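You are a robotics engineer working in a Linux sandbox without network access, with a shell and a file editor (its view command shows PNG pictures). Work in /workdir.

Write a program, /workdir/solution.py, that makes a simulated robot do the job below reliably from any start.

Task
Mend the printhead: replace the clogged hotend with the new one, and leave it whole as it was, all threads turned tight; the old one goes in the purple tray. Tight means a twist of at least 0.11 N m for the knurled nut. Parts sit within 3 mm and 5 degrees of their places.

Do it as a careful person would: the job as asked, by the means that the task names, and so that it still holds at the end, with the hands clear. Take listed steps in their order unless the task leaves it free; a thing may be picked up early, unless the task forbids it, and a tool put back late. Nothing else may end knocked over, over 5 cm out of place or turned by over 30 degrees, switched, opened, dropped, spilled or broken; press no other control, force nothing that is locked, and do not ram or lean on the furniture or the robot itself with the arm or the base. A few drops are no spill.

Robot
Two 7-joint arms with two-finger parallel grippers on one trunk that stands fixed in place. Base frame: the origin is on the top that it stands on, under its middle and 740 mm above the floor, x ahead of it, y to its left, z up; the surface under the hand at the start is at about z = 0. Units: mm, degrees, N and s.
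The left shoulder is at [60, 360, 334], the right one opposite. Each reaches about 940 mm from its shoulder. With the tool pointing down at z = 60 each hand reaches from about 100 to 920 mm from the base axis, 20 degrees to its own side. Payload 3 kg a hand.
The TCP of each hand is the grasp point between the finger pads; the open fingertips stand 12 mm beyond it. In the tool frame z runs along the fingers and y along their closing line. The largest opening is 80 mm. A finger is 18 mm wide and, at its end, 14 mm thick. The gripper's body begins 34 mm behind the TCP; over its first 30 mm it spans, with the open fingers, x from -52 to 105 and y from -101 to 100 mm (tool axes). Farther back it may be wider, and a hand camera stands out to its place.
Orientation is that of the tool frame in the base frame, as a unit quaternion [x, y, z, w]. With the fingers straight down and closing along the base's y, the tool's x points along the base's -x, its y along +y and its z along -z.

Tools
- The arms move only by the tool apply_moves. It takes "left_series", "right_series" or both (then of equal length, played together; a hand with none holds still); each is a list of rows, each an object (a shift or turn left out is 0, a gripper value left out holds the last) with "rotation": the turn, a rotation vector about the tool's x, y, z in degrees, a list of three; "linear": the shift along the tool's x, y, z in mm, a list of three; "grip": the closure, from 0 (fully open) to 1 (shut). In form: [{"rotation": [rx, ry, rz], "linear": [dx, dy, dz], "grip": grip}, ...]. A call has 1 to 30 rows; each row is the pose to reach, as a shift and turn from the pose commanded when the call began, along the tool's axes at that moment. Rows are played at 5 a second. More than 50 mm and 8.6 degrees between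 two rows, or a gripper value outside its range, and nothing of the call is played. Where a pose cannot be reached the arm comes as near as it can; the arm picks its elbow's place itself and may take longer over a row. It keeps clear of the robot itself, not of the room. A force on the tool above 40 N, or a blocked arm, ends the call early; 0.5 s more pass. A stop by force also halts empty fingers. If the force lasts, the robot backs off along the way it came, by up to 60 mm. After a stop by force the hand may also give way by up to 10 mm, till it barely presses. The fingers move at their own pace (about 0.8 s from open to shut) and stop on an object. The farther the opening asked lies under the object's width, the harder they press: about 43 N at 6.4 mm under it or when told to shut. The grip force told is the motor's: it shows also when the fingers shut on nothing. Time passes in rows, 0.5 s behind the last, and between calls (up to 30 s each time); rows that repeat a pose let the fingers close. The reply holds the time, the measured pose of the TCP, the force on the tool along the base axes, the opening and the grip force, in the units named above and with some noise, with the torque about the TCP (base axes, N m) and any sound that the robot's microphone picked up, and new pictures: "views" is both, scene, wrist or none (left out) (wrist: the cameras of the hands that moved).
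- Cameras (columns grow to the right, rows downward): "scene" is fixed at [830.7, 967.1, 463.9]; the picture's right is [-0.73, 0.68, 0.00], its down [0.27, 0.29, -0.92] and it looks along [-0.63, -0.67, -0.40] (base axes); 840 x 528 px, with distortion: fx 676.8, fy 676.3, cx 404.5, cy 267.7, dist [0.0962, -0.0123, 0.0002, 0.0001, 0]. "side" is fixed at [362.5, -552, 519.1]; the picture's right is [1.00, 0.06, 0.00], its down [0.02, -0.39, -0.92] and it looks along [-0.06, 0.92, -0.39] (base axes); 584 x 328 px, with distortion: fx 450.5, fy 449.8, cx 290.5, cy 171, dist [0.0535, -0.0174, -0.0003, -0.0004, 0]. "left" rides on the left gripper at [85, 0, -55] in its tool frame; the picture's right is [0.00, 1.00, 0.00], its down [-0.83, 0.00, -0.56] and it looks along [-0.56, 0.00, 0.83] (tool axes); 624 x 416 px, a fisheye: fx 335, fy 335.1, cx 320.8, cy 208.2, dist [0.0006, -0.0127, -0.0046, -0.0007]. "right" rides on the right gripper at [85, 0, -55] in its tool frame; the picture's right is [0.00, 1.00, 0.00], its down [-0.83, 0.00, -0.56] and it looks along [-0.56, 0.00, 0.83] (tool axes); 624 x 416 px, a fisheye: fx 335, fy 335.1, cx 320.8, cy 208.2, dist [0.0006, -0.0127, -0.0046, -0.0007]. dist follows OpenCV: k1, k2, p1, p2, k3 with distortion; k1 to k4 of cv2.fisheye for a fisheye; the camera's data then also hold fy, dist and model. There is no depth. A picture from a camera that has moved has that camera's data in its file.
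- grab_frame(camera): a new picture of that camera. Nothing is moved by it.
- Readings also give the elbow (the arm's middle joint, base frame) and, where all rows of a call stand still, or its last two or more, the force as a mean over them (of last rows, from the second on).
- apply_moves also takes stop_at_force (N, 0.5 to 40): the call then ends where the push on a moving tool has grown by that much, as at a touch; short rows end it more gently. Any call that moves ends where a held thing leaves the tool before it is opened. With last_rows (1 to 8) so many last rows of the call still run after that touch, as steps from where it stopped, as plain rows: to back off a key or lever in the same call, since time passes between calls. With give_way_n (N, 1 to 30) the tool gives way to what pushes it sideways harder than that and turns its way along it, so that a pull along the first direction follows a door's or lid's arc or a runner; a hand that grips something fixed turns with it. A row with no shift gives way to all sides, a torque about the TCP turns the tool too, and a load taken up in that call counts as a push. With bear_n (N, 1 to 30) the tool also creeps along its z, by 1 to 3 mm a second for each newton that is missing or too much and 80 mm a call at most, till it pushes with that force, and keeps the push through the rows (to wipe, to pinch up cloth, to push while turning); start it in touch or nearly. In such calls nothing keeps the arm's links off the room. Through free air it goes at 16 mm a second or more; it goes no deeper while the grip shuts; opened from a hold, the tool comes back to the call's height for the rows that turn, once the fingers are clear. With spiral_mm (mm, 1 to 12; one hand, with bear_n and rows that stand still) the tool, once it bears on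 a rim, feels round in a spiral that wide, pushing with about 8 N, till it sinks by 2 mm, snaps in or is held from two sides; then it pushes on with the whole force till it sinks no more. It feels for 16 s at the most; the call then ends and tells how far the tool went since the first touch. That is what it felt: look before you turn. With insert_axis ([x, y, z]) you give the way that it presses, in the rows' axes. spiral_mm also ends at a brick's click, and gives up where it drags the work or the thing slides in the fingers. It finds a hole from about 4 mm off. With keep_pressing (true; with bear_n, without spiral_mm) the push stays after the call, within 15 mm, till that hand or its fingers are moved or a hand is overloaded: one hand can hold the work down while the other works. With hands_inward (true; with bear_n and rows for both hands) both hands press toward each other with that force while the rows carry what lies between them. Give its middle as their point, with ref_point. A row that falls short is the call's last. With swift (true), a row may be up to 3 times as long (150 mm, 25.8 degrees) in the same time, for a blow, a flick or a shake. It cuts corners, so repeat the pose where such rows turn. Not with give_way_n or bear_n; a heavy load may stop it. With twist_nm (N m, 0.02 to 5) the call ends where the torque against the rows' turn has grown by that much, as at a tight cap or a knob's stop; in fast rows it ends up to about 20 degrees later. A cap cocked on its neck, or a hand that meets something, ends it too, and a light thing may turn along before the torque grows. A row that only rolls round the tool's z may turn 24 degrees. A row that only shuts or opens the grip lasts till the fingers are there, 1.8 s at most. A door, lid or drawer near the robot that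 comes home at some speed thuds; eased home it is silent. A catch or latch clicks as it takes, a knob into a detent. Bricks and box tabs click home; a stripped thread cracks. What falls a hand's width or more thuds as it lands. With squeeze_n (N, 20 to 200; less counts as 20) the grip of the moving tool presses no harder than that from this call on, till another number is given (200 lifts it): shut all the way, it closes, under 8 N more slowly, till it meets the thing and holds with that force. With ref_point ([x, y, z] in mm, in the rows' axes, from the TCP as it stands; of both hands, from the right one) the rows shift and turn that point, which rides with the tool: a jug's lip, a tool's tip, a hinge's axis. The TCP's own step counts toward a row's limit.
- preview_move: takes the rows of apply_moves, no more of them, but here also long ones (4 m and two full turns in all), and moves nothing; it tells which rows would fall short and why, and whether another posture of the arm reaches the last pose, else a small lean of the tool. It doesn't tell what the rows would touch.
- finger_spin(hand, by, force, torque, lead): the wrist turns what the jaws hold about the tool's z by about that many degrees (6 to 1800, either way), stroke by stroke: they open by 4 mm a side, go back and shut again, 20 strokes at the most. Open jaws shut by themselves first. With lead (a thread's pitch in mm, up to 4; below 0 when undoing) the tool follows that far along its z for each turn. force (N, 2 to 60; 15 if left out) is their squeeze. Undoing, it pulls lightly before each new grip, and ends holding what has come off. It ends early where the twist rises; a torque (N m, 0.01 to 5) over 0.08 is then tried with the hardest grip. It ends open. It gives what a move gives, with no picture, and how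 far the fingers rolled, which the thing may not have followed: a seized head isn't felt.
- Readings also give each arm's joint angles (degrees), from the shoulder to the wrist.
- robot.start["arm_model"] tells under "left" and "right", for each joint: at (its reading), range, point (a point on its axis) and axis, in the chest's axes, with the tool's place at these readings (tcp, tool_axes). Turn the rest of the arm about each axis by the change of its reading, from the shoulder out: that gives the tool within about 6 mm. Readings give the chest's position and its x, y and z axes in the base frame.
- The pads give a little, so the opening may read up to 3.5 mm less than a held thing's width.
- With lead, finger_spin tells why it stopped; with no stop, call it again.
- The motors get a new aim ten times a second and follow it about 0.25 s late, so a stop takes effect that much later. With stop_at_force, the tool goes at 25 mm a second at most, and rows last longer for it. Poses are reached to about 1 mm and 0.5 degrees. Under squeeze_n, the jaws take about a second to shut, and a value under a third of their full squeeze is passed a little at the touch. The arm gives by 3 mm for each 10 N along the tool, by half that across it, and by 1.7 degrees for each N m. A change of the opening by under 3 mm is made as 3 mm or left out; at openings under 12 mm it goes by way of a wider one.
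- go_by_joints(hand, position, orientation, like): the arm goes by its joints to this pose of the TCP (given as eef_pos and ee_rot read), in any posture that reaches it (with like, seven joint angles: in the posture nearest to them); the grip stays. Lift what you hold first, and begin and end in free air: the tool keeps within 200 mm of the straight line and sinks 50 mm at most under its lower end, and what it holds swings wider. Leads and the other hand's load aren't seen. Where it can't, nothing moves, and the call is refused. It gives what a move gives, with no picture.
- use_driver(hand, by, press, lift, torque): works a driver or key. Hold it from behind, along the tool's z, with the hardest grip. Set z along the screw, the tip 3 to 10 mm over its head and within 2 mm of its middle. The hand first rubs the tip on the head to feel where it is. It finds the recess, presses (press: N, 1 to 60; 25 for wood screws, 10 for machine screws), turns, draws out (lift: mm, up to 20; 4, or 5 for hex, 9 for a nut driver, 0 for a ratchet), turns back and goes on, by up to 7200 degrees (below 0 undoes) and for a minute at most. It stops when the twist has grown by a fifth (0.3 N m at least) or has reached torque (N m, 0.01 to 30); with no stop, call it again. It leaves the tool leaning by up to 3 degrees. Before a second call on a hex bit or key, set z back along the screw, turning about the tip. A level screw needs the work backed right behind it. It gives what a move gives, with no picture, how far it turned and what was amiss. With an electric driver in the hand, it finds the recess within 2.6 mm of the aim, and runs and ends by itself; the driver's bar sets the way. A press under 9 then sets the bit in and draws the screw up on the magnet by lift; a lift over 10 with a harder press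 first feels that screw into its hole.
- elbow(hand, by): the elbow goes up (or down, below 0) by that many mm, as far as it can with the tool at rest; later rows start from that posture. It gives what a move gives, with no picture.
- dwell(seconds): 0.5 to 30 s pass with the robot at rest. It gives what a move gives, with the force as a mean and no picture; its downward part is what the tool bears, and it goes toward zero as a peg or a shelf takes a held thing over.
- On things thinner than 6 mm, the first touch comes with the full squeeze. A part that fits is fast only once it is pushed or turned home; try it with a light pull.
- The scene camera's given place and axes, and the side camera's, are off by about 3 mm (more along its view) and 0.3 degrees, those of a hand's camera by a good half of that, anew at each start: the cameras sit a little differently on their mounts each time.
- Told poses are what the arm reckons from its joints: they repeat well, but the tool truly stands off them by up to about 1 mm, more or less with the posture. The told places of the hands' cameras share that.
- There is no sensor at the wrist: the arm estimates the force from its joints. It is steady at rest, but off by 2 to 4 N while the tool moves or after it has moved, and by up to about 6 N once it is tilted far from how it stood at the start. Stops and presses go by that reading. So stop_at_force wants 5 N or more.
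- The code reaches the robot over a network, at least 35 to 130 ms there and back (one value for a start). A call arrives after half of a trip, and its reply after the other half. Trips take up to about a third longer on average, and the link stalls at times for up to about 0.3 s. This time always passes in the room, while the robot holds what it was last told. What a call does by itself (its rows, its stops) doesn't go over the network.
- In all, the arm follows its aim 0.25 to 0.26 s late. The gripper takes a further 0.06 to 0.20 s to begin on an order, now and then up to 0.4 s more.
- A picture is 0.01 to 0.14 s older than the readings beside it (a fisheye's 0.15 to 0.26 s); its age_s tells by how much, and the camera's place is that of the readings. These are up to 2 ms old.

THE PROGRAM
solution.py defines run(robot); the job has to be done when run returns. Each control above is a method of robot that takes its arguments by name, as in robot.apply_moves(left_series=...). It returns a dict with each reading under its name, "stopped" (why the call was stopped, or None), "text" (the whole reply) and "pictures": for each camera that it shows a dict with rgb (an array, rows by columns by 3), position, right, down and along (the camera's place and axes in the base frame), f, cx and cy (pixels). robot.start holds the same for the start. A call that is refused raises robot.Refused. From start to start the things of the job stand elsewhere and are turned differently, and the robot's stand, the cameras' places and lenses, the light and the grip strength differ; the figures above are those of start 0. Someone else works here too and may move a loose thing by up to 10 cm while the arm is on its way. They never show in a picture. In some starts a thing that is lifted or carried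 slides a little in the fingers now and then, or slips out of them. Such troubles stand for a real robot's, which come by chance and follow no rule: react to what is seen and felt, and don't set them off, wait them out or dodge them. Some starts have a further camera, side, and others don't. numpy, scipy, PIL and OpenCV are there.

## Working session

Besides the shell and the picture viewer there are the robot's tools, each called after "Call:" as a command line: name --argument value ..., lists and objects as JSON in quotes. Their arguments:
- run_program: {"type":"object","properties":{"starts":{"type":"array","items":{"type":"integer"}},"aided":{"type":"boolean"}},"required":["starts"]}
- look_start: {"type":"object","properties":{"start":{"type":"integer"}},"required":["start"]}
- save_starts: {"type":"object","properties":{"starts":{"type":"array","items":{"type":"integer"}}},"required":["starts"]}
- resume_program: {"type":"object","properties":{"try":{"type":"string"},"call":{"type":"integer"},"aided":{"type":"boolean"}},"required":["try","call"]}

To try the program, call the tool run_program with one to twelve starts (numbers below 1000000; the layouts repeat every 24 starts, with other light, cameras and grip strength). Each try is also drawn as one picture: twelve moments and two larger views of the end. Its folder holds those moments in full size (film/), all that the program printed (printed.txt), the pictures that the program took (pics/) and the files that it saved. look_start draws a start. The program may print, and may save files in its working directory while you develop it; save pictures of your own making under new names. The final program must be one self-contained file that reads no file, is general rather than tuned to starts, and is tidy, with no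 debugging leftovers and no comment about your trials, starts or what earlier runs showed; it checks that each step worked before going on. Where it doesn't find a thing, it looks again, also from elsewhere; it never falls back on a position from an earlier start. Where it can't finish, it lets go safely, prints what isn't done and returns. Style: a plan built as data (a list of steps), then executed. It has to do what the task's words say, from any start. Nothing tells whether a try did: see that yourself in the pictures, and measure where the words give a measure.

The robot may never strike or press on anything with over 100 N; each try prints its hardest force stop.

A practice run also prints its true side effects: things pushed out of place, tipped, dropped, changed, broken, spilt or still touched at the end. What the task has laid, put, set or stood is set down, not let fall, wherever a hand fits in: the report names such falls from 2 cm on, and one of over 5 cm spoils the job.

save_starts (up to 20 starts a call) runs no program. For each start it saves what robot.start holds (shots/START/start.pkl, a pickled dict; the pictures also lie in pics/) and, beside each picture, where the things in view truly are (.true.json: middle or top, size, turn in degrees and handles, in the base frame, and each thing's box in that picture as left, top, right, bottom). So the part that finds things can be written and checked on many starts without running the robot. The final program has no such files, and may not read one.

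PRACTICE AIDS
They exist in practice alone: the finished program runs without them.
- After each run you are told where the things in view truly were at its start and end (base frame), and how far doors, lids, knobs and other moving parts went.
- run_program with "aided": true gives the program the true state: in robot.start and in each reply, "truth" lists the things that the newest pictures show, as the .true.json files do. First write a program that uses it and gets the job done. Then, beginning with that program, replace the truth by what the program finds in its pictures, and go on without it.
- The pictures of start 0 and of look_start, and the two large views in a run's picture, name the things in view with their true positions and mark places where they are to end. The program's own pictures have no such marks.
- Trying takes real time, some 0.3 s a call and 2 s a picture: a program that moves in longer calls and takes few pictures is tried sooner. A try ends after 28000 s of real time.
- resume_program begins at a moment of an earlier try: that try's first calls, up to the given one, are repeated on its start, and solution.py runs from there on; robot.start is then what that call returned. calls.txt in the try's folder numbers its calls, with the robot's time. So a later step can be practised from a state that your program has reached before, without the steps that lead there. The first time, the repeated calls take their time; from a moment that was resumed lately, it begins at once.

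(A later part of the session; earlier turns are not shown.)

```bash
cd /workdir; cat src/e_kinematics.py src/f_room.py src/g_arm.py src/h_planner.py
```

```text
# ---------------------------------------------------------------------------------- kinematics

# The right arm; the left one is its mirror image.
SHOULDER = np.array([60., -360., 334.])
MIRROR = {'right': np.array([1., 1., 1.]), 'left': np.array([1., -1., 1.])}
LOWEST, HIGHEST = np.array([[-164, -99, -164, 6, -164, -33, -209], [164, 99, 164, 174, 164, 179, 119.]])
UPPER_ARM, FOREARM, ELBOW_OFFSET, WRIST_OFFSET, HAND_LENGTH = 316, 384, 82.5, 88, 207

# For each joint: its axis, its place on the link before, and balls (x, y, z, radius) that fill its own link.
LINKS = (
    ('z', (0, 0, 0), ((0, 0, -150, 58), (0, -36, -76, 60), (0, -72, 0, 57), (0, 0, 0, 57))),
    ('y', (0, 0, 0), ((0, 72, 0, 57), (0, 36, 76, 60), (0, 0, 150, 58))),
    ('z', (0, 0, 0), ((0, 0, 220, 58), (41, 28, 268, 62), (ELBOW_OFFSET, 55, UPPER_ARM, 57))),
    ('y', (ELBOW_OFFSET, 0, UPPER_ARM), ((0, -55, 0, 57), (-41, -28, 50, 60), (-ELBOW_OFFSET, 0, 110, 58))),
    ('z', (-ELBOW_OFFSET, 0, FOREARM), ((0, 15, -205, 58), (0, 55, -135, 48), (0, 72, -65, 45), (0, 75, 0, 55))),
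    ('y', (0, 0, 0), ((0, 0, 0, 50), (-WRIST_OFFSET, 0, -30, 47))),
    ('z', (-WRIST_OFFSET, 0, 0), ((0, 0, 65, 48),)),
)
RADII = [ball[3] for _, _, balls in LINKS for ball in balls]
TRUNK, FOLDING = 8, 15  # the balls before the first of these are the shoulder; those from the second on can meet it


def angle_about(axis, start, end):
    return np.degrees(np.arctan2(dot(np.cross(start, end), axis), dot(start, end)))


def postures(hand, tool, step=3.):
    """All joint angles that reach a pose, one row for each step of the last joint and each branch."""
    mirror = MIRROR[hand]
    axes = mirror[:, None] * tool[:3, :3] * mirror
    rolls = np.arange(LOWEST[6], HIGHEST[6], step)
    wrist_branch, shoulder_branch = np.repeat([[1, -1, 1, -1], [1, 1, -1, -1]], len(rolls), 1)[..., None]
    rolls = np.tile(rolls, 4)
    outward = circle(180 - rolls) @ axes[:, :2].T
    sixth = np.cross(outward, axes[:, 2])
    span = mirror * tool[:3, 3] - HAND_LENGTH * axes[:, 2] - WRIST_OFFSET * outward - SHOULDER
    length, span = norm(span, axis=1, keepdims=True), unit(span)
    upper, lower = np.hypot(UPPER_ARM, ELBOW_OFFSET), np.hypot(FOREARM, ELBOW_OFFSET)
    with np.errstate(invalid='ignore'):
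        at_wrist, at_shoulder = (np.arccos((length ** 2 + near ** 2 - far ** 2) / (2 * length * near))
                                 + np.arcsin(ELBOW_OFFSET / near) for near, far in ((lower, upper), (upper, lower)))
        flat = span - dot(span, sixth)[:, None] * sixth
        share = np.cos(at_wrist) / norm(flat, axis=1, keepdims=True)
        fifth = share * unit(flat) + wrist_branch * np.sqrt(1 - share ** 2) * np.cross(sixth, unit(flat))
    fourth = unit(np.cross(span, fifth))
    third = np.cos(at_shoulder) * span + np.sin(at_shoulder) * np.cross(span, fourth)
    second = shoulder_branch * unit(np.cross(UP, third))
    joints = np.c_[angle_about(UP, [0, 1, 0], second), angle_about(second, UP, third),
                   angle_about(third, second, fourth), np.degrees(at_wrist + at_shoulder),
                   angle_about(fifth, fourth, sixth), angle_about(sixth, fifth, axes[:, 2]), rolls]
    return joints[((joints >= LOWEST) & (joints <= HIGHEST)).all(1)]


def skeleton(hand, joints):
    """For rows of joint angles: the poses of the tool, and the balls that fill the arm."""
    mirror, turn, origin, centres = MIRROR[hand], np.eye(3), SHOULDER, []
    for angles, (axis, offset, balls) in zip(joints.T, LINKS):
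        origin = origin + turn @ offset
        turn = turn @ Rotation.from_euler(axis, angles[:, None], degrees=True).as_matrix()
        centres.append(origin[..., None, :] + np.array(balls)[:, :3] @ turn.swapaxes(1, 2))
    tools = np.tile(np.eye(4), (len(joints), 1, 1))
    tools[:, :3, :3] = mirror[:, None] * turn * mirror
    tools[:, :3, 3] = mirror * (origin + HAND_LENGTH * turn[..., 2])
    return tools, np.dstack([mirror * np.concatenate(centres, 1), np.tile(RADII, (len(joints), 1))])


def hand_balls(opening):
    """Balls that fill the wrist, the camera, the palm and, the last four, the fingers, in the tool frame."""
    balls = [(0, 0, -195, 46), (0, 0, -66, 32), (-38, 0, -80, 22), (50, 0, -80, 18), (90, 0, -60, 24)]
    for y, z, radius in ((42, -66, 32), (80, -78, 28), (84, -52, 20),
                         (opening / 2 + 17, -20, 15), (opening / 2 + 7, 1, 11)):
        balls += [(0, y, z, radius), (0, -y, z, radius)]
    return np.array(balls, float)


def ball_gaps(some, others):
    """The free space between each of some balls and the nearest of the others."""
    some, others = some[..., :, None, :], others[..., None, :, :]
    return (norm(some[..., :3] - others[..., :3], axis=-1) - some[..., 3] - others[..., 3]).min(-1)


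def outlook(hand, bearing, distance, height, pitch=0.):
    """The plain posture for a tool that looks down, at a bearing from its shoulder towards its own side."""
    shoulder = MIRROR[hand] * SHOULDER
    turn = pose(*shoulder[:2], height, rz=bearing * np.sign(shoulder[1]))
    joints = postures(hand, turn @ pose(distance, ry=180 + pitch), 1.)
    return joints[(joints ** 2 @ [.5, 0, 1, 0, 1, 0, 0]).argmin()]


def direct(hand, start, end):
    """Whether the tool keeps near the straight line while the joints go from one posture to another."""
    path = skeleton(hand, np.linspace(start, end, 15))[0][:, :3, 3]
    wide = norm(path - np.linspace(path[0], path[-1], 15), axis=1).max()
    return wide < 160 and path[:, 2].min() > path[[0, -1], 2].min() - 38


def strain(joints):
    """How awkward each posture is: twisted, or close to the end of a joint's range."""
    room = np.minimum(joints - LOWEST, HIGHEST - joints)
    twist = np.abs(joints[:, 2]) / 60 + np.abs(joints[:, 4]) / 60
    return twist + (np.maximum(1 - room / [20, 20, 20, 10, 12, 8, 30], 0) ** 2).sum(1) * 6


# ---------------------------------------------------------------------------------------- room

def stand():
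    """The arms' columns and the mast between them."""
    solids = [post(None, 46, 0, 90), box(None, 85, -32, 32, 85, 125, x=-20),
              Solid(None, 18, 18, 18, 0, 700, pose(0, 3, 100, ry=-10.3), '')]
    for y in (-360, 360):
        solids += [box(None, 113, y - 92, y + 92, 0, 40, x=20, corner=75), post(None, 82, 0, 230, 60, y),
                   post(None, 97, 70, 150, 60, y)]
    return Shape(solids)


def disc(radius):
    return cv2.getStructuringElement(cv2.MORPH_ELLIPSE, (2 * radius + 1, 2 * radius + 1))


class Room:
    """What stands on the table, apart from the things of the job, and where its top is bare."""

    LOW, HIGH, CELL, FINE, TALLEST, CLUTTER = np.array([-260, -960, 0]), np.array([1060, 960, 480]), 12, 4, 280, 45

    def __init__(self):
        self.stand = stand()
        self.columns = [post(None, 60, 0, 340, 60, y) for y in (-360, 360)]
        axes = (np.arange(low, high, self.CELL) for low, high in zip(self.LOW, (*self.HIGH[:2], self.TALLEST)))
        self.voxels = np.stack(np.meshgrid(*axes, indexing='ij'), -1).astype(np.float32) + self.CELL / 2
        self.votes = np.zeros((3, *self.voxels.shape[:3]), np.float32)
        self.top = ground(self.LOW, self.HIGH, self.FINE)
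        self.wood, self.weight = np.zeros((2, *self.top.shape[:2]))
        self.bare = np.zeros(self.top.shape[:2])
        self.fill(np.full(self.voxels.shape[:2], self.TALLEST))

    def fill(self, heights):
        free = heights[..., None] < np.arange(self.CELL / 2, self.HIGH[2], self.CELL)
        self.heights, self.field = heights, (ndimage.distance_transform_edt(free) - .5) * self.CELL

    def add(self, view, solids):
        """Carve away the space in front of the table tops and of the known `solids`."""
        red, green, bright = np.moveaxis(cv2.GaussianBlur(view.tones, (0, 0), .8), 2, 0)
        wood = (np.abs(red) < .075) & (green > -.1) & (green < .2) & (bright > -1.1)
        grey = (np.abs(red + .21) < .045) & (np.abs(green + .35) < .065) & (bright > -.45)
        card = (np.abs(red + .11) < .06) & (np.abs(green + .19) < .1) & ((bright > -.35) | (green > -.16))
        wood, grey, card = (cv2.morphologyEx(mask.astype(np.uint8), cv2.MORPH_OPEN, disc(radius))
                            for mask, radius in ((wood, 2), (grey, 4), (card, 1)))
        empty = cv2.erode(wood | grey, disc(1)) | cv2.dilate(view.silhouette(solids), disc(4))
        telling = empty | (1 - cv2.dilate(view.silhouette(self.stand.solids + self.columns), disc(8)))
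        telling[view.clear == 0] = 0
        layers = np.dstack([empty, telling, cv2.morphologyEx(card, cv2.MORPH_CLOSE, disc(12))]) * telling[..., None]
        pixels = view.project(self.voxels).reshape(len(self.voxels), -1, 2).astype(np.float32)
        votes = cv2.remap(layers, pixels, None, cv2.INTER_NEAREST).reshape(self.voxels.shape)
        self.votes += np.moveaxis(votes, 3, 0)
        values, weight = view.spread_out(wood.astype(np.float32), self.top)
        self.wood, self.weight = self.wood + values * weight, self.weight + weight

    def settle(self, solids):
        """Turn the votes into distances: low clutter counts, and tall cards that stand on a table."""
        self.bare = ndimage.distance_transform_edt(self.wood > .6 * self.weight + 1e-12) * self.FINE
        corners = cv2.convexHull(np.argwhere(self.bare > 40)[:, ::-1] * self.FINE // self.CELL)
        (empty, looks, cards), heights = self.votes, self.voxels[..., 2]
        feet = self.voxels[:, :, 0]
        other_tops = ndimage.binary_opening((empty[..., 0] > 0) & (self.bare_radius(feet) == 0), disc(10))
        tables = cv2.fillConvexPoly(cv2.dilate(other_tops.astype(np.uint8), disc(3)), corners, 1)
        solid = (empty == 0) & (looks > 0)
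        by_the_mast = (self.voxels[..., 0] < 110) & (np.abs(self.voxels[..., 1]) < 300)
        card = ndimage.binary_opening(solid & (cards > .55 * looks) & ~by_the_mast, np.ones((2, 2, 2)))
        labels = ndimage.label(card)[0]
        tall = (labels > 0) & np.isin(labels, labels[..., 0][tables > 0])
        unseen = (empty == 0) & (looks < 2) & (heights > 2 * self.CLUTTER)
        tall = ndimage.binary_propagation(tall, np.ones((1, 1, 3)), tall | unseen)
        clear = (self.bare_radius(feet) > 16) | (Shape(solids).distance(feet) < 24)
        self.fill(((tall | (solid & (heights < self.CLUTTER))) * heights).max(2) * ~clear)

    def distance(self, points):
        index = np.moveaxis((points - self.LOW) / self.CELL - .5, -1, 0)
        return ndimage.map_coordinates(self.field, index, order=1, mode='nearest')

    def bare_radius(self, points):
        index = np.moveaxis((points[..., :2] - self.LOW[:2]) / self.FINE, -1, 0)
        return ndimage.map_coordinates(self.bare, index, order=1)




# ----------------------------------------------------------------------------------------- arm

class Arm:
    """One arm: where its tool is (`place`), where it was last told to be (`aim`) and what it holds."""

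    def __init__(self, robot, hand):
        self.robot, self.hand = robot, hand
        self.mount, self.doubt = CAMERA, 3.
        self.rest = outlook(hand, 140, 620, 520)
        self.load, self.awkward, self.refused = None, [], []
        self.read(robot.start)
        self.aim, self.hover = self.place, 420

    def read(self, reply):
        self.place = pose(*reply[f'{self.hand}_eef_pos'])
        self.place[:3, :3] = Rotation.from_quat(reply[f'{self.hand}_ee_rot']).as_matrix()
        self.joints = np.array(reply[f'{self.hand}_joint angles'], float)
        self.opening, self.squeeze = reply[f'{self.hand}_grip_width'], reply[f'{self.hand}_grip_force']
        if self.load and self.squeeze < 4:
            thing, self.load, self.aim = self.load, None, self.place
            thing.lose()
            raise Trouble(f'the {thing.name} slipped out of the fingers')

    def rows(self, way):
        """The rows for a list of (pose, opening or None)."""
        steps = [motion(self.aim, tool).tolist() for tool, _ in way]
        return [{'linear': step[:3], 'rotation': step[3:], **({} if opening is None else {'grip': 1 - opening / 80})}
                for step, (_, opening) in zip(steps, way)]

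    def reachable(self, tools):
        """How many of these poses, one after the other, are in reach."""
        rows = self.rows([(tool, None) for tool in tools])
        text = self.robot.preview_move(**{f'{self.hand}_series': rows})['text']
        short = re.search(r'fall short\D*(\d+)', text)
        return int(short[1]) - 1 if short else len(tools)

    def play(self, way, force=None):
        """Go through a list of (pose, opening or None); with `force`, tells whether a touch ended it."""
        options = {'stop_at_force': force} if force else {}
        for first in range(0, len(way), 30):
            part = way[first:first + 30]
            reply = self.robot.apply_moves(**{f'{self.hand}_series': self.rows(part)}, **options)
            tools, self.aim = [self.aim] + [tool for tool, _ in part], part[-1][0]
            self.read(reply)
            if reply['stopped'] and force and "row's line" in reply['text']:
                passed = [tool for start, end in zip(tools, tools[1:]) for tool in line(start, end, .2)]
                self.aim = min(passed, key=lambda tool: norm(tool[:3, 3] - self.place[:3, 3]))
                return True
            self.check_arrival(reply)
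        return False

    def check_arrival(self, reply):
        miss = motion(self.aim, self.place)
        if reply['stopped'] or norm(miss[:3]) > 6 or norm(miss[3:]) > 4:
            self.aim = self.place
            self.awkward.append(self.joints)
            raise Trouble(reply['stopped'] or f'the {self.hand} arm fell short')

    def move(self, goal, step=40., opening=None):
        self.play([(tool, opening) for tool in line(self.aim, goal, step)])

    def feel(self, goal, force, slowly=14.):
        """Go straight to a pose, the last stretch slowly; tells whether something was touched."""
        way = motion(self.aim, goal)
        share = 1 - slowly / (norm(way[:3]) + 1e-6)
        near = self.aim @ pose(*way * max(share, 0))
        tools = (line(self.aim, near, 5) if share > 0 else []) + line(near, goal, 2)
        return self.play([(tool, None) for tool in tools], force)

    def grip(self, opening):
        self.play([(self.aim, opening)])

    def rise(self):
        """Go straight up to the height that the tool came down from, as far as that is in reach."""
        if self.hover > self.aim[2, 3] + 1:
            way = line(self.aim, raised(self.aim, self.hover - self.aim[2, 3]), 25)
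            self.play([(tool, None) for tool in way[:self.reachable(way)]])

    def swing(self, goal):
        """Take the joints straight to a posture, in as many legs as the robot wants; tells whether it got there."""
        for _ in range(8):
            legs = [goal] + [self.joints + share * (goal - self.joints) for share in (.7, .5, .35, .2)]
            legs = [leg for leg in legs if leg is goal or np.abs(leg - self.joints).max() > 12]
            reached = next((leg for leg in legs if direct(self.hand, self.joints, leg) and self.go(leg)), None)
            if reached is None or reached is goal:
                break
        if reached is not goal:
            self.refused.append((self.joints + goal) / 2)
        return reached is goal

    def go(self, joints):
        """Go to a posture by the joints; tells whether the robot would do so."""
        tool = skeleton(self.hand, joints[None])[0][0]
        orientation = Rotation.from_matrix(tool[:3, :3]).as_quat().tolist()
        try:
            reply = self.robot.go_by_joints(hand=self.hand, position=tool[:3, 3].tolist(), orientation=orientation,
                                            like=joints.tolist())
        except self.robot.Refused:
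            return False
        self.aim, self.hover = tool, tool[2, 3]
        self.read(reply)
        self.check_arrival(reply)
        return True

    def tighten(self, torque):
        """Let the wrist turn what is between the fingers; tells whether the twist rose to `torque`."""
        reply = self.robot.finger_spin(hand=self.hand, by=240, force=20, torque=torque, lead=PITCH)
        self.read(reply)
        self.aim = self.place
        return 'rose to the torque' in reply['text']

    def look(self, opening=None):
        """Come to rest, with the fingers at this opening, and take a picture."""
        self.grip(opening)
        picture = self.robot.grab_frame(camera=self.hand)['pictures'][self.hand]
        return View(picture, self.place[:3, 3], self.opening, self.mount)


# ------------------------------------------------------------------------------------- planner

Reach = namedtuple('Reach', 'cost joints', defaults=(np.inf, None))

MARGIN, NARROW = 25, 8  # the free space that is wanted round the arm, and the least that will do
SHYNESS = 14  # the robot keeps its own parts this far apart
OVER_STUDS = 132  # the lowest TCP height at which a held part clears the head


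def cheapest(options, price, patience=60):
    """The (cost, option) with the lowest cost; an option is a tuple that begins with a cost of its own."""
    best = np.inf, None
    for option in sorted(options, key=lambda option: option[0]):
        if option[0] >= best[0] or patience == 0:
            break
        cost = option[0] + price(*option[1:])
        patience -= bool(np.isfinite(cost))
        best = min(best, (cost, option), key=lambda pair: pair[0])
    return best


class Planner:
    """Chooses postures and ways that keep an arm off the room, the things and the robot itself."""

    def __init__(self, things, arms):
        self.things, self.room, self.random = things, Room(), np.random.default_rng(0)
        self.blocked = []  # poses that the tool did not get to
        self.idle = {arm.hand: skeleton(other.hand, other.rest[None])[1][0, :10] for arm, other in zip(arms, arms[::-1])}

    def gaps(self, arm, balls, touching=(), grounded=0):
        """The least free space round sets of balls; the last `grounded` of each may touch the table."""
        points, radii = balls[..., :3], balls[..., 3]
        floor = np.minimum(points[..., 2], self.room.distance(points) + np.interp(points[..., 2], (50, 100), (2, -6)))
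        floor[..., floor.shape[-1] - grounded:] = np.inf
        free, low = np.minimum(floor, self.room.stand.distance(points) - SHYNESS), points[..., 2] - radii < 150
        for thing in self.things:
            if low.any() and not (thing.holder or thing.lost or thing in touching):
                free[low] = np.minimum(free[low], thing.distance(points[low]))
        return np.minimum(free - radii, ball_gaps(balls, self.idle[arm.hand]) - SHYNESS).min(-1)

    def arm_gaps(self, arm, joints, hand):
        """For rows of joint angles: the balls of the `hand`, and the free space round the rest of the arm."""
        tools, balls = skeleton(arm.hand, joints)
        hands = np.tile(hand, (len(joints), 1, 1))
        hands[..., :3] = hand[:, :3] @ tools[:, :3, :3].swapaxes(1, 2) + tools[:, None, :3, 3]
        own = ball_gaps(np.concatenate([hands, balls[:, FOLDING:]], 1), balls[:, :TRUNK]).min(-1) - SHYNESS
        return hands, np.minimum(own, self.gaps(arm, balls[:, TRUNK:]))

    def priced(self, arm, tool, opening, touching=()):
        """The postures that reach a pose, and how awkward each is; infinitely so if it touches something."""
        hand = hand_balls(opening)
        gap = self.gaps(arm, np.c_[carry(tool, hand[:, :3]), hand[:, 3]], touching, 4)
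        joints = postures(arm.hand, tool, 5.) if gap > 0 else np.zeros((0, 7))
        joints = joints[np.abs(joints[:, 2]) < 110]
        if not len(joints):
            return joints, np.zeros(0)
        gaps = np.minimum(self.arm_gaps(arm, joints, hand)[1], gap)
        failures = sum(np.abs(joints - tried).max(1) < 20 for tried in arm.awkward)
        costs = strain(joints) + 5 * np.maximum(1 - gaps / (MARGIN + 5), 0) ** 2 + 4 * failures
        return joints, np.where(gaps > 0, costs, np.inf)

    def reach(self, arm, tool, opening, touching=(), lowest=70):
        """The best posture over a pose, at least `lowest` high, from which the tool can go straight down to it."""
        best = Reach()
        joints, costs = self.priced(arm, tool, opening, touching)
        failures = sum(norm(motion(tool, tried)) < 10 for tried in self.blocked)
        for height, fine in ((45, 0), (75, 3), (105, 1.2), (OVER_STUDS, .6), (155, 0)):
            if np.isfinite(costs).any() and height >= tool[2, 3] - 5:
                above, prices = self.priced(arm, raised(tool, height - tool[2, 3]), opening, touching)
                jumps = norm(above[:, None] - joints, axis=2)
                smooth = jumps.min(1) < 40
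                joints, costs = above[smooth], np.maximum(prices, costs[jumps.argmin(1)])[smooth]
                totals = costs + fine + 3 * failures + np.abs(joints - arm.joints).max(1, initial=0) / 400
                if height >= lowest and totals.min(initial=np.inf) < best.cost:
                    best = Reach(totals.min(), joints[totals.argmin()])
        return best

    def sweep(self, arm, joints, touching=()):
        """The free space round the whole arm and its load, for rows of joint angles."""
        hand = hand_balls(arm.opening)
        if arm.load:
            solid = arm.load.bulk.solids[0]
            rim = carry(solid.frame, np.c_[solid.rim[4::9], np.full(8, solid.bottom)])
            hand = np.r_[hand, np.c_[carry(arm.load.offset, rim), np.zeros(8)]]
        hands, gaps = self.arm_gaps(arm, joints, hand)
        return np.minimum(gaps, self.gaps(arm, hands, touching))

    def targets(self, arm, ends, trees):
        """Postures to grow the trees towards: first the plain ways round, then ever more at random."""
        axes = np.eye(7)
        own = axes[0] + axes[6]
        high = outlook(arm.hand, 0, 450, 450) * (1 - own)
        yield ends[1]
        for lift in (10, 22, 45):
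            yield from (joints - lift * axes[1] for joints in (*ends, ends.mean(0)))
        for count in range(500):
            tree = trees[count % 2]
            joints = tree[self.random.integers(len(tree))][-1]
            yield joints * own + high if count % 5 == 0 else joints + self.random.normal(0, 14, 7)

    def route(self, arm, goal):
        """A roomy way to a posture, found by growing a tree of ways from each end; None if there is none."""
        def advance(start, end):
            joints = np.linspace(start, end, int(np.abs(end - start).max() / 2) + 2)
            wanted = np.minimum((end_gaps + np.abs(joints[:, None] - ends).max(2) / 2).min(1), margin) - 3
            free = self.sweep(arm, joints) > wanted
            for refused in arm.refused:
                free &= np.abs(joints - refused).max(1) > 3
            return end if free.all() else joints[int(.7 * free.argmin())]

        ends, trees = np.array([arm.joints, goal]), ([[arm.joints]], [[goal]])
        end_gaps = self.sweep(arm, ends)
        for count, target in enumerate(self.targets(arm, ends, trees)):
            margin, target = np.interp(count, (100, 400), (MARGIN, NARROW)), np.clip(target, LOWEST + 4, HIGHEST - 4)
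            for tree in trees[::(-1) ** count]:
                branch = min(tree, key=lambda way: norm(way[-1] - target))
                target = advance(branch[-1], target)
                tree.append(branch + [target])
            if trees[0][-1][-1] is trees[1][-1][-1]:
                break
        else:
            return None
        rest, way = trees[0][-1][1:] + trees[1][-1][-2::-1], [arm.joints]
        while rest:
            skip = next((k for k in range(len(rest) - 1, 0, -1) if advance(way[-1], rest[k]) is rest[k]), 0)
            way, rest = way + [rest[skip]], rest[skip + 1:]
        return way[1:]

    def spots(self, thing, near, arms):
        """Bare places on the table for a thing, as (cost, pose): near a point, and handy for these arms."""
        points = ground(near[:2] - 600, near[:2] + 600, 24).reshape(-1, 3)
        bare = self.room.bare_radius(points)
        space = np.min([bare] + [other.distance(points + 5 * UP) - 10 for other in self.things
                                 if other is not thing and not (other.holder or other.lost)], axis=0)
        costs = norm(points[:, :2] - near[:2], axis=1) / 150 + np.maximum(thing.radius + 35 - space, 0) / 20
        costs += np.maximum(160 - points[:, 0], 0) / 40 + np.maximum(100 - bare, 0) / 50
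        for arm in arms:
            away = norm((points - MIRROR[arm.hand] * SHOULDER)[:, :2], axis=1)
            costs += np.maximum(np.abs(away - 540) - 200, 0) / 30
            space[np.abs(away - 500) > 290] = 0
        return [(cost, pose(*point)) for cost, point, free in zip(costs, points, space) if free > thing.radius + 20]

    def can_slide(self, thing, goal):
        """Whether there is bare table all along a thing's straight way to a pose."""
        solid = thing.bulk.solids[0]
        sole = carry(solid.frame, ground(-solid.core - 15, solid.core + 20, 10, 5))
        points = np.array([carry(place, sole) for place in line(thing.place, goal, 20)])
        points = points[thing.distance(points) > 25]
        others = [other for other in self.things if other is not thing and not (other.holder or other.lost)]
        return np.min([self.room.bare_radius(points)] + [other.distance(points) for other in others], initial=1) > 0

    def viewpoints(self, arm, target):
        """Postures that look down on the surroundings of a point, from different sides; the best first."""
        found = []
        for yaw in range(0, 360, 60):
            options = [(abs(lean) / 20, pose(*target[:2], rz=yaw) @ pose(ry=180 + lean) @ pose(42, 0, -230))
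                       for lean in (0, -15, 15, -30, 30)]
            cost, option = cheapest(options, lambda tool: self.priced(arm, tool, 80)[1].min(initial=np.inf))
            if option:
                joints, costs = self.priced(arm, option[1], 80)
                found.append((cost, joints[costs.argmin()]))
        return sorted(found, key=lambda pair: pair[0])
```

```bash
cd /workdir; cat dev/harness.py dev/x4.py; cat dev/mock.py
```

```text
# ======== development harness
import os, pickle, time, traceback, builtins
np.set_printoptions(precision=2, suppress=True, linewidth=220)
LOG = open('log.txt', 'a')
def log(*a): builtins.print(*a, file=LOG, flush=True)
def print(*a): log('!!!', *a); builtins.print(*a)
TRUE = {'carriage': ('head carriage', 24), 'new hotend': ('new hotend', -3.5), 'old hotend': ('clogged hotend', -3.5), 'clamp': ('neck clamp', 0), 'duct': ('cooling duct', -9),
        'shroud': ('fan shroud', 0), 'fan': ('head fan', 0), 'grille': ('fan grille', 0), 'rear nut': ('knurled nut', 0), 'front nut': ('knurled nut', 0), 'tray': ('purple tray', 0)}
class Spy:
    def __init__(s, robot):
        s.r, s.Refused, s.start, s.n, s.t, s.truth, s.job, s.pic, s.last = robot, robot.Refused, robot.start, 0, time.time(), [], None, 0, robot.start
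    def __getattr__(s, name):
        def call(**k):
            t0 = time.time(); cpu = t0 - s.t
            hand = k.get('hand') or k.get('camera') or [a for a in k if a.endswith('series')][0][:-7]
            who = '<'.join([f.name for f in traceback.extract_stack()[:-1] if f.name not in ('play', '<genexpr>', 'run', 'perform', '<module>')][:-4:-1])
            try: rep = getattr(s.r, name)(**k)
            except s.Refused as e:
                log('   REFUSED', who, np.round(k.get('like', [])), str(e)[:300]); s.t = time.time(); raise
            s.n += 1; s.t = time.time()
            if name == 'preview_move':
                if 'fall short' in rep['text']: log('   PREVIEW', who, len(k[hand + '_series']), rep['text'][:400].replace('\n', ' '))
                return rep
            arm = s.job.arms[hand == 'right']
            if name == 'grab_frame':
                s.pic += 1; s.truth = rep.get('truth') or []
                pickle.dump(dict(pic=rep['pictures'][hand], p=arm.place[:3, 3], R=arm.place[:3, :3], w=arm.opening, q=arm.joints, truth=rep.get('truth'), mount=arm.mount, state=state(s.job)), open('shot_%d.pkl' % s.pic, 'wb'))
                log('      pic', s.pic, who); return rep
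            s.last = rep
            extra = [l[:200] for l in rep['text'].split('\n') if not l.startswith(('left_', 'right_', 'chest', 'clock', 'hardest', 'stops so', 'right joints', 'left joints'))]
            q = np.array(rep[hand + '_joint angles']); T = pose(*rep[hand + '_eef_pos']); T[:3, :3] = Rotation.from_quat(rep[hand + '_ee_rot']).as_matrix()
            if name == 'apply_moves': r = k[hand + '_series']; m = motion(arm.aim @ pose(*r[-1]['linear'], *r[-1]['rotation']), T); more = 'n%d e%s' % (len(r), m[:3].round(1)) + (' rot%s' % m[3:].round(1) if norm(m[3:]) > 1 else '')
            elif name == 'go_by_joints': d = q - k['like']; more = 'e%s' % (T[:3, 3] - k['position']).round(1) + (' dq%s' % d.round() if np.abs(d).max() > 3 else '')
            else: more = ''
            log('%3d %5.1f %2.0f+%2.0fs %s %s' % (s.n, rep['clock'], cpu, s.t - t0, hand[0], who), T[:3, 3].round(1), more, 'F', np.round(rep[hand + '_contact_force']).astype(int), 'w', rep[hand + '_grip_width'], rep[hand + '_grip_force'], q.round().astype(int), *extra)
            return rep
        return call
def state(job):
    name = lambda h: None if h is None else getattr(h, 'name', None) or h.hand
    return dict(things={n: (name(t.holder), t.offset, t.lost, t.fallen, [k for k, x in enumerate(t.sides) if x is t.side]) for n, t in job.things.items()}, table=job.eyes.table, home=job.home, team=[a.hand for a in job.team], worker=name(job.worker),
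                arms={a.hand: (a.mount, a.doubt, a.aim, a.hover, name(a.load), a.awkward) for a in job.arms})
def restore(job, st, room=None):
    by = {**job.things, **{a.hand: a for a in job.arms}, None: None}
    for n, (h, o, l, *more) in st['things'].items():
        t = job.things[n]; t.holder, t.offset, t.lost = by[h], o, l
        if more: t.fallen = more[0]; t.lay(t.sides[(more[1] or [0])[0]])
    job.home = st.get('home')
    job.eyes.table, job.team, job.worker = st['table'], [by[h] for h in st['team']], by[st['worker']]
    for h, v in st['arms'].items(): a = by[h]; a.mount, a.doubt, a.aim, a.hover, load, a.awkward = v; a.load = by[load]
    if room: job.planner.room.bare = room[0]; job.planner.room.fill(room[1])
def vs_truth(thing, place):
    name, off = TRUE[thing.name]; c = carry(place, [0, off, 0])
    ts = [t for t in SPY.truth if t['name'] == name and 'centre' in t]
    if not ts: return ''
    t = min(ts, key=lambda t: norm(c[:2] - t['centre'][:2]))
    return 'true d%s dz %.1f dyaw %.1f tilt %s' % ((c[:2] - t['centre'][:2]).round(1), place[2, 3] - t['foot_top_z'][0], wrap(yaw_of(place) - t['yaw'], thing.period or 1e-9), t['tilt'])
_match, _sightings, _calibrate = Eyes.match, Eyes.sightings, Eyes.calibrate
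def match(self, view, thing, guess, spans, slack, shape=None):
    q, place = _match(self, view, thing, guess, spans, slack, shape)
    if traceback.extract_stack()[-2].name == 'identify': return q, place
    log('        match', traceback.extract_stack()[-2].name, thing.name, 'q %.2f' % q, motion(guess, place), vs_truth(thing, place)); return q, place
def sightings(self, views, thing, *a):
    out = _sightings(self, views, thing, *a); log('        sightings', thing.name, [(p[:3, 3].round().tolist(), round(yaw_of(p))) for p in out[:4]]); return out
def calibrate(self, arm, views, places):
    _calibrate(self, arm, views, places); log('        calibrated', arm.hand, motion(CAMERA, arm.mount), 'table %.2f' % self.table, vs_truth(self.head, self.head.place))
_identify = Eyes.identify
def identify(self, view, thing, doubt):
    try: ok = _identify(self, view, thing, doubt); return ok
    finally: log('        identified', ok, thing.name, 'side', [k for k, x in enumerate(thing.sides) if x is thing.side], 'yaw %.0f' % yaw_of(thing.place), vs_truth(thing, thing.place))
Eyes.match, Eyes.sightings, Eyes.calibrate, Eyes.identify = match, sightings, calibrate, identify
def run(robot):
    global SPY
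    SPY = Spy(robot); job = SPY.job = Job(SPY); first = 0; t0 = time.time()
    if RESUME:
        first = RESUME[1]; restore(job, pickle.load(open('../%s/state_%d.pkl' % RESUME[:2], 'rb')), pickle.load(open('../%s/room.pkl' % RESUME[0], 'rb')))
    plan = PLAN[:STOP]
    for number, step in list(enumerate(plan))[first:]:
        pickle.dump(state(job), open('state_%d.pkl' % number, 'wb')); pickle.dump((job.planner.room.bare, job.planner.room.heights), open('room.pkl', 'wb'))
        log('==== step', number, step[2], 'after call', SPY.n, 'clock', SPY.last['clock'], 'real %.0f' % (time.time() - t0))
        try: ok = perform(job, *step)
        except Exception: log(traceback.format_exc()); builtins.print(traceback.format_exc()[-600:]); return
        if not ok: print('FAILED at', number, step[2]); return
    pickle.dump(state(job), open('state_%d.pkl' % len(plan), 'wb'))
    if EXTRA: EXTRA(job)
    print('finished, real %.0f s, clock %.0f' % (time.time() - t0, SPY.last['clock']))
RESUME, STOP, EXTRA = None, 99, None
STOP = 2
def EXTRA(job):
    def drop(job, t):
        job.stand_up(t)
        job.take(t, job.holds(t, (0,), (0,))); arm = t.holder
        arm.move(raised(arm.aim, 150 - arm.aim[2, 3]))
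        for a in (60, -60, 40, -40, 0):
            way = line(arm.aim, arm.aim @ pose(rx=a * (-1) ** k), 20)
            if arm.reachable(way) == len(way): break
        back = arm.aim; arm.play([(x, None) for x in way])
        try: arm.grip(50)
        except Trouble: pass
        arm.move(back)
    t = job.things['new hotend']
    for k in range(4):
        for f in (drop, Job.stand_up):
            log('==== extra', f.__name__, 'after call', SPY.n, 'clock', SPY.last['clock'])
            if not perform(job, f, t.name, f.__name__): print('FAILED', f.__name__); return
from r3 import *
import traceback, builtins
NAMES=('left0','right0','right1','right2','left1','left2')
class Refused(Exception): pass
def leaflet_gap(Ls,balls):
    out=np.inf
    for L in Ls:
        p=carry(inv(L),balls[...,:3]); a=np.array([-96,0.]); b=np.array([50,265.]); q=p[...,1:]
        def seg(a,b):
            t=np.clip((q-a)@(b-a)/((b-a)@(b-a)),0,1); return norm(q-a-t[...,None]*(b-a),axis=-1)
        d=np.minimum(seg(a,b),seg(np.array([96,0.]),b)); d=np.hypot(d,np.maximum(np.abs(p[...,0])-210,0))
        out=np.minimum(out,(d-balls[...,3]).min())
    return out
def lie(t,side): return side.shape.solids[0].frame@inv(t.upright.shape.solids[0].frame)
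def sided(t,side,P):
    spins=[0] if t.period==360 else range(0,360,t.period or 5)
    return max((P@pose(rz=a)@inv(lie(t,side)) for a in spins),key=lambda S:S[2,2])
def settle(t,P):
    side=max(t.sides,key=lambda side:sided(t,side,P)[2,2]); return level(sided(t,side,P),0)@lie(t,side)
class Mock:
    Refused=Refused
    def __init__(s,l,seed=0,move=0,slip=0,tip=0):
        s.tip=tip; s.slid=[]
        s.l=l; s.rng=np.random.default_rng(seed); s.move=move; s.slip=slip; s.L=leaflets(l)
        st=pickle.load(open(f'/workdir/shots/{l}/start.pkl','rb')); s.q={h:np.array(st[h+'_joint angles'],float) for h in MIRROR}
        s.T={h:skeleton(h,s.q[h][None])[0][0] for h in MIRROR}; s.w={h:80. for h in MIRROR}; s.held={h:None for h in MIRROR}
        s.th=make_things(); H,N,R=things_true(l); s.P={n:H@t.seat for n,t in s.th.items() if t.seat is not None}; s.P.update({'carriage':H,'new hotend':N,'tray':R})
        s.home=dict(s.q); s.clock=0; s.calls=0; s.pics=0; s.gap=np.inf; s.gapat=None; s.wound={'front nut':0,'rear nut':0}; s.start=s.reply(); s.swings=0; s.strokes=0; s.step=''
    def reply(s,stopped=None,text=''):
        r={'stopped':stopped,'text':text,'clock':s.clock}
        for h in MIRROR:
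            r.update({h+'_eef_pos':s.T[h][:3,3].tolist(),h+'_ee_rot':Rotation.from_matrix(s.T[h][:3,:3]).as_quat().tolist(),h+'_joint angles':s.q[h].tolist(),h+'_grip_width':s.w[h],h+'_grip_force':20. if s.held[h] else 0.,h+'_contact_force':[0,0,0],h+'_moment':[0,0,0]})
        return r
    def solve(s,h,T,q,lim=40):
        q0=q; q=q.copy(); Wt=np.array([1,1,1,4,4,4.])
        for it in range(14):
            Ts=skeleton(h,q+np.r_[np.zeros((1,7)),np.eye(7)*.01])[0]; S=inv(Ts[0])@np.r_[Ts[1:],T[None]]
            M=np.c_[S[:,:3,3],Rotation.from_matrix(S[:,:3,:3]).as_rotvec(degrees=True)]*Wt; J=M[:7].T/.01; e=M[7]
            if it>1 and norm(e)<.02: break
            pull=np.clip((s.home[h]-q)*[0,0,.5,0,0,0,0],-6,6) if it==0 else np.zeros(7)
            w=np.ones(7)
            for _ in range(3):
                Jw=J*w; d=w*(pull+Jw.T@np.linalg.solve(Jw@Jw.T+.01*np.eye(6),e-Jw@pull)); out=(q+d<LOWEST)|(q+d>HIGHEST)
                if not out.any(): break
                w[out]*=.02
            q=np.clip(q+d*min(1,15/(np.abs(d).max()+1e-9)),LOWEST,HIGHEST)
        return q if norm(e)<1 and np.abs(q-q0).max()<lim else None
    def check(s,h,Q):
        t,b=skeleton(h,Q); hb=hand_balls(s.w[h]); hs=np.tile(hb,(len(Q),1,1)); hs[...,:3]=hb[:,:3]@t[:,:3,:3].swapaxes(1,2)+t[:,None,:3,3]
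        g=leaflet_gap(s.L,np.concatenate([hs,b[:,8:]],1))
        if g<s.gap: s.gap=g; s.gapat=s.step
        if g<10 and '-v' in sys.argv:
            B=np.concatenate([hs,b[:,8:]],1); G=np.array([[leaflet_gap(s.L,x[None]) for x in r] for r in B]); i,j=np.unravel_index(G.argmin(),G.shape)
            builtins.print('      leaflet %.0f'%g,h,len(Q),i,'ball',j,B[i,j].round(),'room %.0f'%(s.job.planner.room.distance(B[i,j,:3][None])[0]-B[i,j,3]),Q[i].round(),[f.name for f in traceback.extract_stack()[-7:-2]])
    def tools(s,k): (key,rows),=[(a,b) for a,b in k.items() if a.endswith('series')]; h=key[:-7]; return h,rows,[s.T[h]@pose(*r['linear'],*r['rotation']) for r in rows]
    def preview_move(s,**k):
        h,rows,Ts=s.tools(k); q=s.q[h]
        for i,T in enumerate(Ts):
            q=s.solve(h,T,q)
            if q is None and '-v' in sys.argv: builtins.print('      preview short',h,s.q[h].round(),s.T[h][:3,3],'->',T[:3,3],Ts[-1][:3,3],[f.name for f in traceback.extract_stack()[-6:-1]])
            if q is None: return {'text':'hand would fall short: row %d'%(i+1)}
        return {'text':'every row is in reach'}
    def carry(s,h):
        if s.held[h]:
            n=s.held[h][0]; P=s.T[h]@s.held[h][1]
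            if n=='carriage': s.P.update({m:P@inv(s.P[n])@Q for m,Q in s.P.items() if m not in (n,'tray') and s.onhead(Q)})
            s.P[n]=P
    def onhead(s,P): return norm((inv(s.P['carriage'])@P)[:2,3])<45
    def drop(s,h):
        n=s.held[h][0]; s.held[h]=None; P=s.P[n]; t=s.th[n]
        if n=='carriage': return
        if s.onhead(P):
            m=motion(s.P['carriage']@t.seat,P); assert norm(m[:2])<1.5,(n,m)
            s.P[n]=s.P['carriage']@raised(t.seat,0 if t.period else min(s.wound[n],THREAD))
        else: s.P[n]=settle(t,P)
    def apply_moves(s,stop_at_force=None,**k):
        h,rows,Ts=s.tools(k); assert 1<=len(rows)<=30; s.calls+=1; s.clock+=.5
        for r,T in zip(rows,Ts):
            m=motion(s.T[h],T); assert norm(m[:3])<=50 and (norm(m[3:])<=8.6 or norm(m[3:5])<.01 and abs(m[5])<=24.001),m
            s.clock+=.2; q=s.solve(h,T,s.q[h])
            if q is None:
                if '-v' in sys.argv: builtins.print('      short',h,s.q[h].round(),s.T[h][:3,3],'->',T[:3,3],m,[f.name for f in traceback.extract_stack()[-6:-1]])
                return s.reply()
            if s.held[h] and s.held[h][0] in s.wound and s.onhead(s.P[s.held[h][0]]) and s.P[s.held[h][0]][2,3]<98:
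                n=s.held[h][0]; s.wound[n]=np.clip(s.wound[n]-m[5]*PITCH/360,0,THREAD+.01)
                if s.wound[n]<THREAD and m[2]<-1 and stop_at_force: return s.reply('force',"row's line")
            if stop_at_force and s.onhead(T) and T[2,3]<(67.5 if norm((inv(s.P['carriage'])@T)[:2,3])>10 else 60) and m[2]>0: return s.reply('force',"row's line")
            s.T[h],s.q[h]=T,q; s.carry(h); s.check(h,q[None])
            if s.move and T[2,3]<100 and norm((T-s.P['new hotend'])[:2,3])<20:
                s.move=0
                for _ in range(99):
                    P=pose(*circle(s.rng.uniform(0,360))*s.rng.uniform(50,100))@s.P['new hotend']@pose(rz=s.rng.uniform(-30,30))
                    if all(s.th[n].bulk.distance(carry(inv(s.P[n]),P[:3,3]+5*UP))>s.th['new hotend'].radius+12 for n in s.P if n!='new hotend') and stand().distance(P[:3,3]+5*UP)>60 and leaflet_gap(s.L,np.r_[P[:3,3],60][None])>0 and s.job.planner.room.bare_radius(P[None,:3,3])>20: s.P['new hotend']=P; break
            if 'grip' in r:
                w=80*(1-r['grip']); assert 0<=w<=80
                if s.held[h] and w>s.w[h]+1: s.drop(h)
                if not s.held[h] and w<42<s.w[h] and norm((s.P['carriage']@s.th['carriage'].square_grasp(0)-T)[:3,3])<5: s.held[h]='carriage',inv(T)@s.P['carriage']; s.w[h]=41; s.slid.append(T[:2,3])
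                if not s.held[h]:
                    c=[(t.upright.bulk.distance(carry(inv(s.P[n]),T[:3,3]+8*T[:3,2]))+.02*norm((s.P[n]-T)[:3,3]),n) for n,t in s.th.items() if t.seat is not None and (s.w[h]>t.width>w or not s.onhead(T))] or [(99,'fan')]
                    n=min(c)[1]; t=s.th[n]; P=s.P[n]; ax=T[:3,1]; so=t.upright.bulk.solids[0]; dims=np.r_[2*(so.core+so.corner),so.top]
                    if t.period==0 and abs(P[2,2])>.9: k=0; P=P@pose(rz=np.degrees(np.arctan2(*(P[:3,:2].T@ax)[::-1])))
                    else:
                        flat=[k for k in range(3) if abs(P[2,k])<.5]; k=max(flat,key=lambda k: abs(P[:3,k]@ax)); mid=P@so.frame@[0,0,so.top/2,1]
                        d=wrap(np.degrees(np.arctan2(ax[1],ax[0])-np.arctan2(P[1,k],P[0,k])),180); P=pose(*mid[:3],rz=d)@pose(*-mid[:3])@P
                    if min(c)[0]<7 and s.w[h]>dims[k]>w: s.held[h]=n,inv(T)@P; s.w[h]=dims[k]-1-2.4*('hot' in n and k==0 and carry(inv(P),T[:3,3])[1]<-15); s.strokes+=not t.period
                    else: s.w[h]=w
        return s.reply()
    def go_by_joints(s,hand,position,orientation,like):
        like=np.array(like); T=skeleton(hand,like[None])[0][0]; s.calls+=1; s.swings+=1; s.clock+=.7+np.abs(like-s.q[hand]).max()/43
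        s.check(hand,np.linspace(s.q[hand],like,40)); s.T[hand],s.q[hand]=T,like; s.home[hand]=like; s.carry(hand)
        if s.held[hand] and s.slip and not s.onhead(T) and s.rng.random()<s.slip and s.job.planner.room.bare_radius(T[None,:3,3])>40:
            n=s.held[hand][0]; s.drop(hand); s.P[n]=pose(*s.rng.normal(0,8,2))@s.P[n]; t=s.th[n]; s.P[n]=level(s.P[n],0)@pose(rz=s.rng.normal(0,20))@lie(t,t.sides[s.rng.integers(len(t.sides))*s.tip]); return s.reply('lost','lost')
        return s.reply()
    def finger_spin(s,hand,**k): s.clock+=20; return s.reply(None,'rose to the torque')
    def grab_frame(s,camera):
        s.pics+=1
        for n in NAMES:
            sh=SHOTS.setdefault((s.l,n),None) or SHOTS.__setitem__((s.l,n),shot(runof(s.l),n)) or SHOTS[s.l,n]
            if n.startswith(camera) and norm(sh['p']-s.T[camera][:3,3])<3: return {'pictures':{camera:sh['pic']}}
        C=(s.T[camera]@CAMERA)[:3,:3]; return {'pictures':{camera:dict(sh['pic'],rgb=sh['pic']['rgb'],right=C[:,0],down=C[:,1],along=C[:,2],fake=True)}}
SHOTS={}
real_sightings=Eyes.sightings
def m_match(self,view,thing,guess,spans,slack,shape=None):
    P=sided(thing,thing.side,W.P[thing.name]); per=thing.period
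    if P[2,2]<.9: return .1,guess
    P=P@pose(rz=(lambda d: d-wrap(d,per) if per else d)(yaw_of(guess)-yaw_of(P))) if abs(P[2,2])>.99 else P
    m=np.abs(motion(guess,P)); ok=(m[:3]<np.array(spans[:3])+2.5+np.array([0,0,3])).all() and m[5]<spans[5]+3 and view.shows(carry(P,[[0,0,20 if thing.radius<50 else 60]])).all()|(thing.radius>60)|bool(thing.holder)
    return (.8,P@pose(*W.rng.normal(0,.15,2))) if ok else (.1,guess)
def m_sightings(self,views,thing,middle,span,least=.33):
    if not any(v.picture.get('fake') for v in views): return real_sightings(self,views,thing,middle,span)
    P=W.P[thing.name]; px=[v.project(P[None,:3,3])[0] for v in views]
    P=level(max((sided(thing,side,P) for side in thing.sides),key=lambda S:S[2,2]),0)
    return [pose(*W.rng.normal(0,1,2))@P@pose(rz=W.rng.normal(0,3))] if any(10<u<614 and 10<v<287 for u,v in px) and np.abs(P[:2,3]-middle[:2]).max()<span else []
def m_cal(self,arm,views,places): self.head.put(W.P['carriage']); arm.doubt=.5
def m_identify(self,view,thing,doubt):
    P=W.P[thing.name]; side=max(thing.sides,key=lambda side:sided(thing,side,P)[2,2]); thing.lay(side); thing.put(level(sided(thing,side,P),0)); return True
Eyes.match,Eyes.sightings,Eyes.calibrate,Eyes.identify=m_match,m_sightings,m_cal,m_identify
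_route=Planner.route
def m_route(self,arm,goal):
    t=time.time(); way=_route(self,arm,goal)
    if '-v' in sys.argv and (way is None or len(way)>3 or time.time()-t>2): builtins.print('      route %.1fs'%(time.time()-t),arm.hand,way and len(way),arm.joints.round(),goal.round(),skeleton(arm.hand,np.array([arm.joints,goal]))[0][:,:3,3].round().tolist(),self.sweep(arm,np.array([arm.joints,goal])).round(),arm.load and arm.load.name)
    return way
Planner.route=m_route
def trial(l,verbose=False,**k):
    global W
    W=Mock(l,**k); job=W.job=Job(W); out=[]; t0=time.time(); notes=[]
    import lib
    lib.print=lambda *a: notes.append(' '.join(map(str,a)))
    ok=True; tm=[]
    for step in PLAN:
        W.step=step[2]; t=time.time(); c=W.clock; sw=W.swings
        try: ok=perform(job,*step)
        except Exception: notes.append(traceback.format_exc()[-700:]); ok=False
        tm.append(time.time()-t)
        if verbose:
            th=job.things[step[1]]; builtins.print('  %-40s %.1fs cpu %.0f sim %d swings'%(step[2],tm[-1],W.clock-c,W.swings-sw),th.place[:3,3] if th.offset is not None else '',*[(a.hand[0],a.joints.round().astype(int).tolist()) for a in job.arms if np.abs(a.joints-a.rest).max()>40])
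        if not ok: break
    del lib.print
    print(l,'OK ' if ok else 'FAIL '+step[2],[a.hand for a in job.team],'sim %.0f calls %d swings %d pics %d strokes %d cpu %.0f max %.0f leaflet %.0f (%s)'%(W.clock,W.calls,W.swings,W.pics,W.strokes,time.time()-t0,max(tm),W.gap,W.gapat),'slid',(W.slid[1]-W.slid[0]).round() if len(W.slid)>1 else '')
    for n in dict.fromkeys(notes): print('     ',n[:900],'x%d'%notes.count(n))
    return job
if __name__=='__main__':
    kw={a.split('=')[0]:float(a.split('=')[1]) if '.' in a else int(a.split('=')[1]) for a in sys.argv[1:] if '=' in a}
    for l in [int(a) for a in sys.argv[1:] if a.isdigit()] or range(24): trial(l,'-v' in sys.argv,**kw)
```

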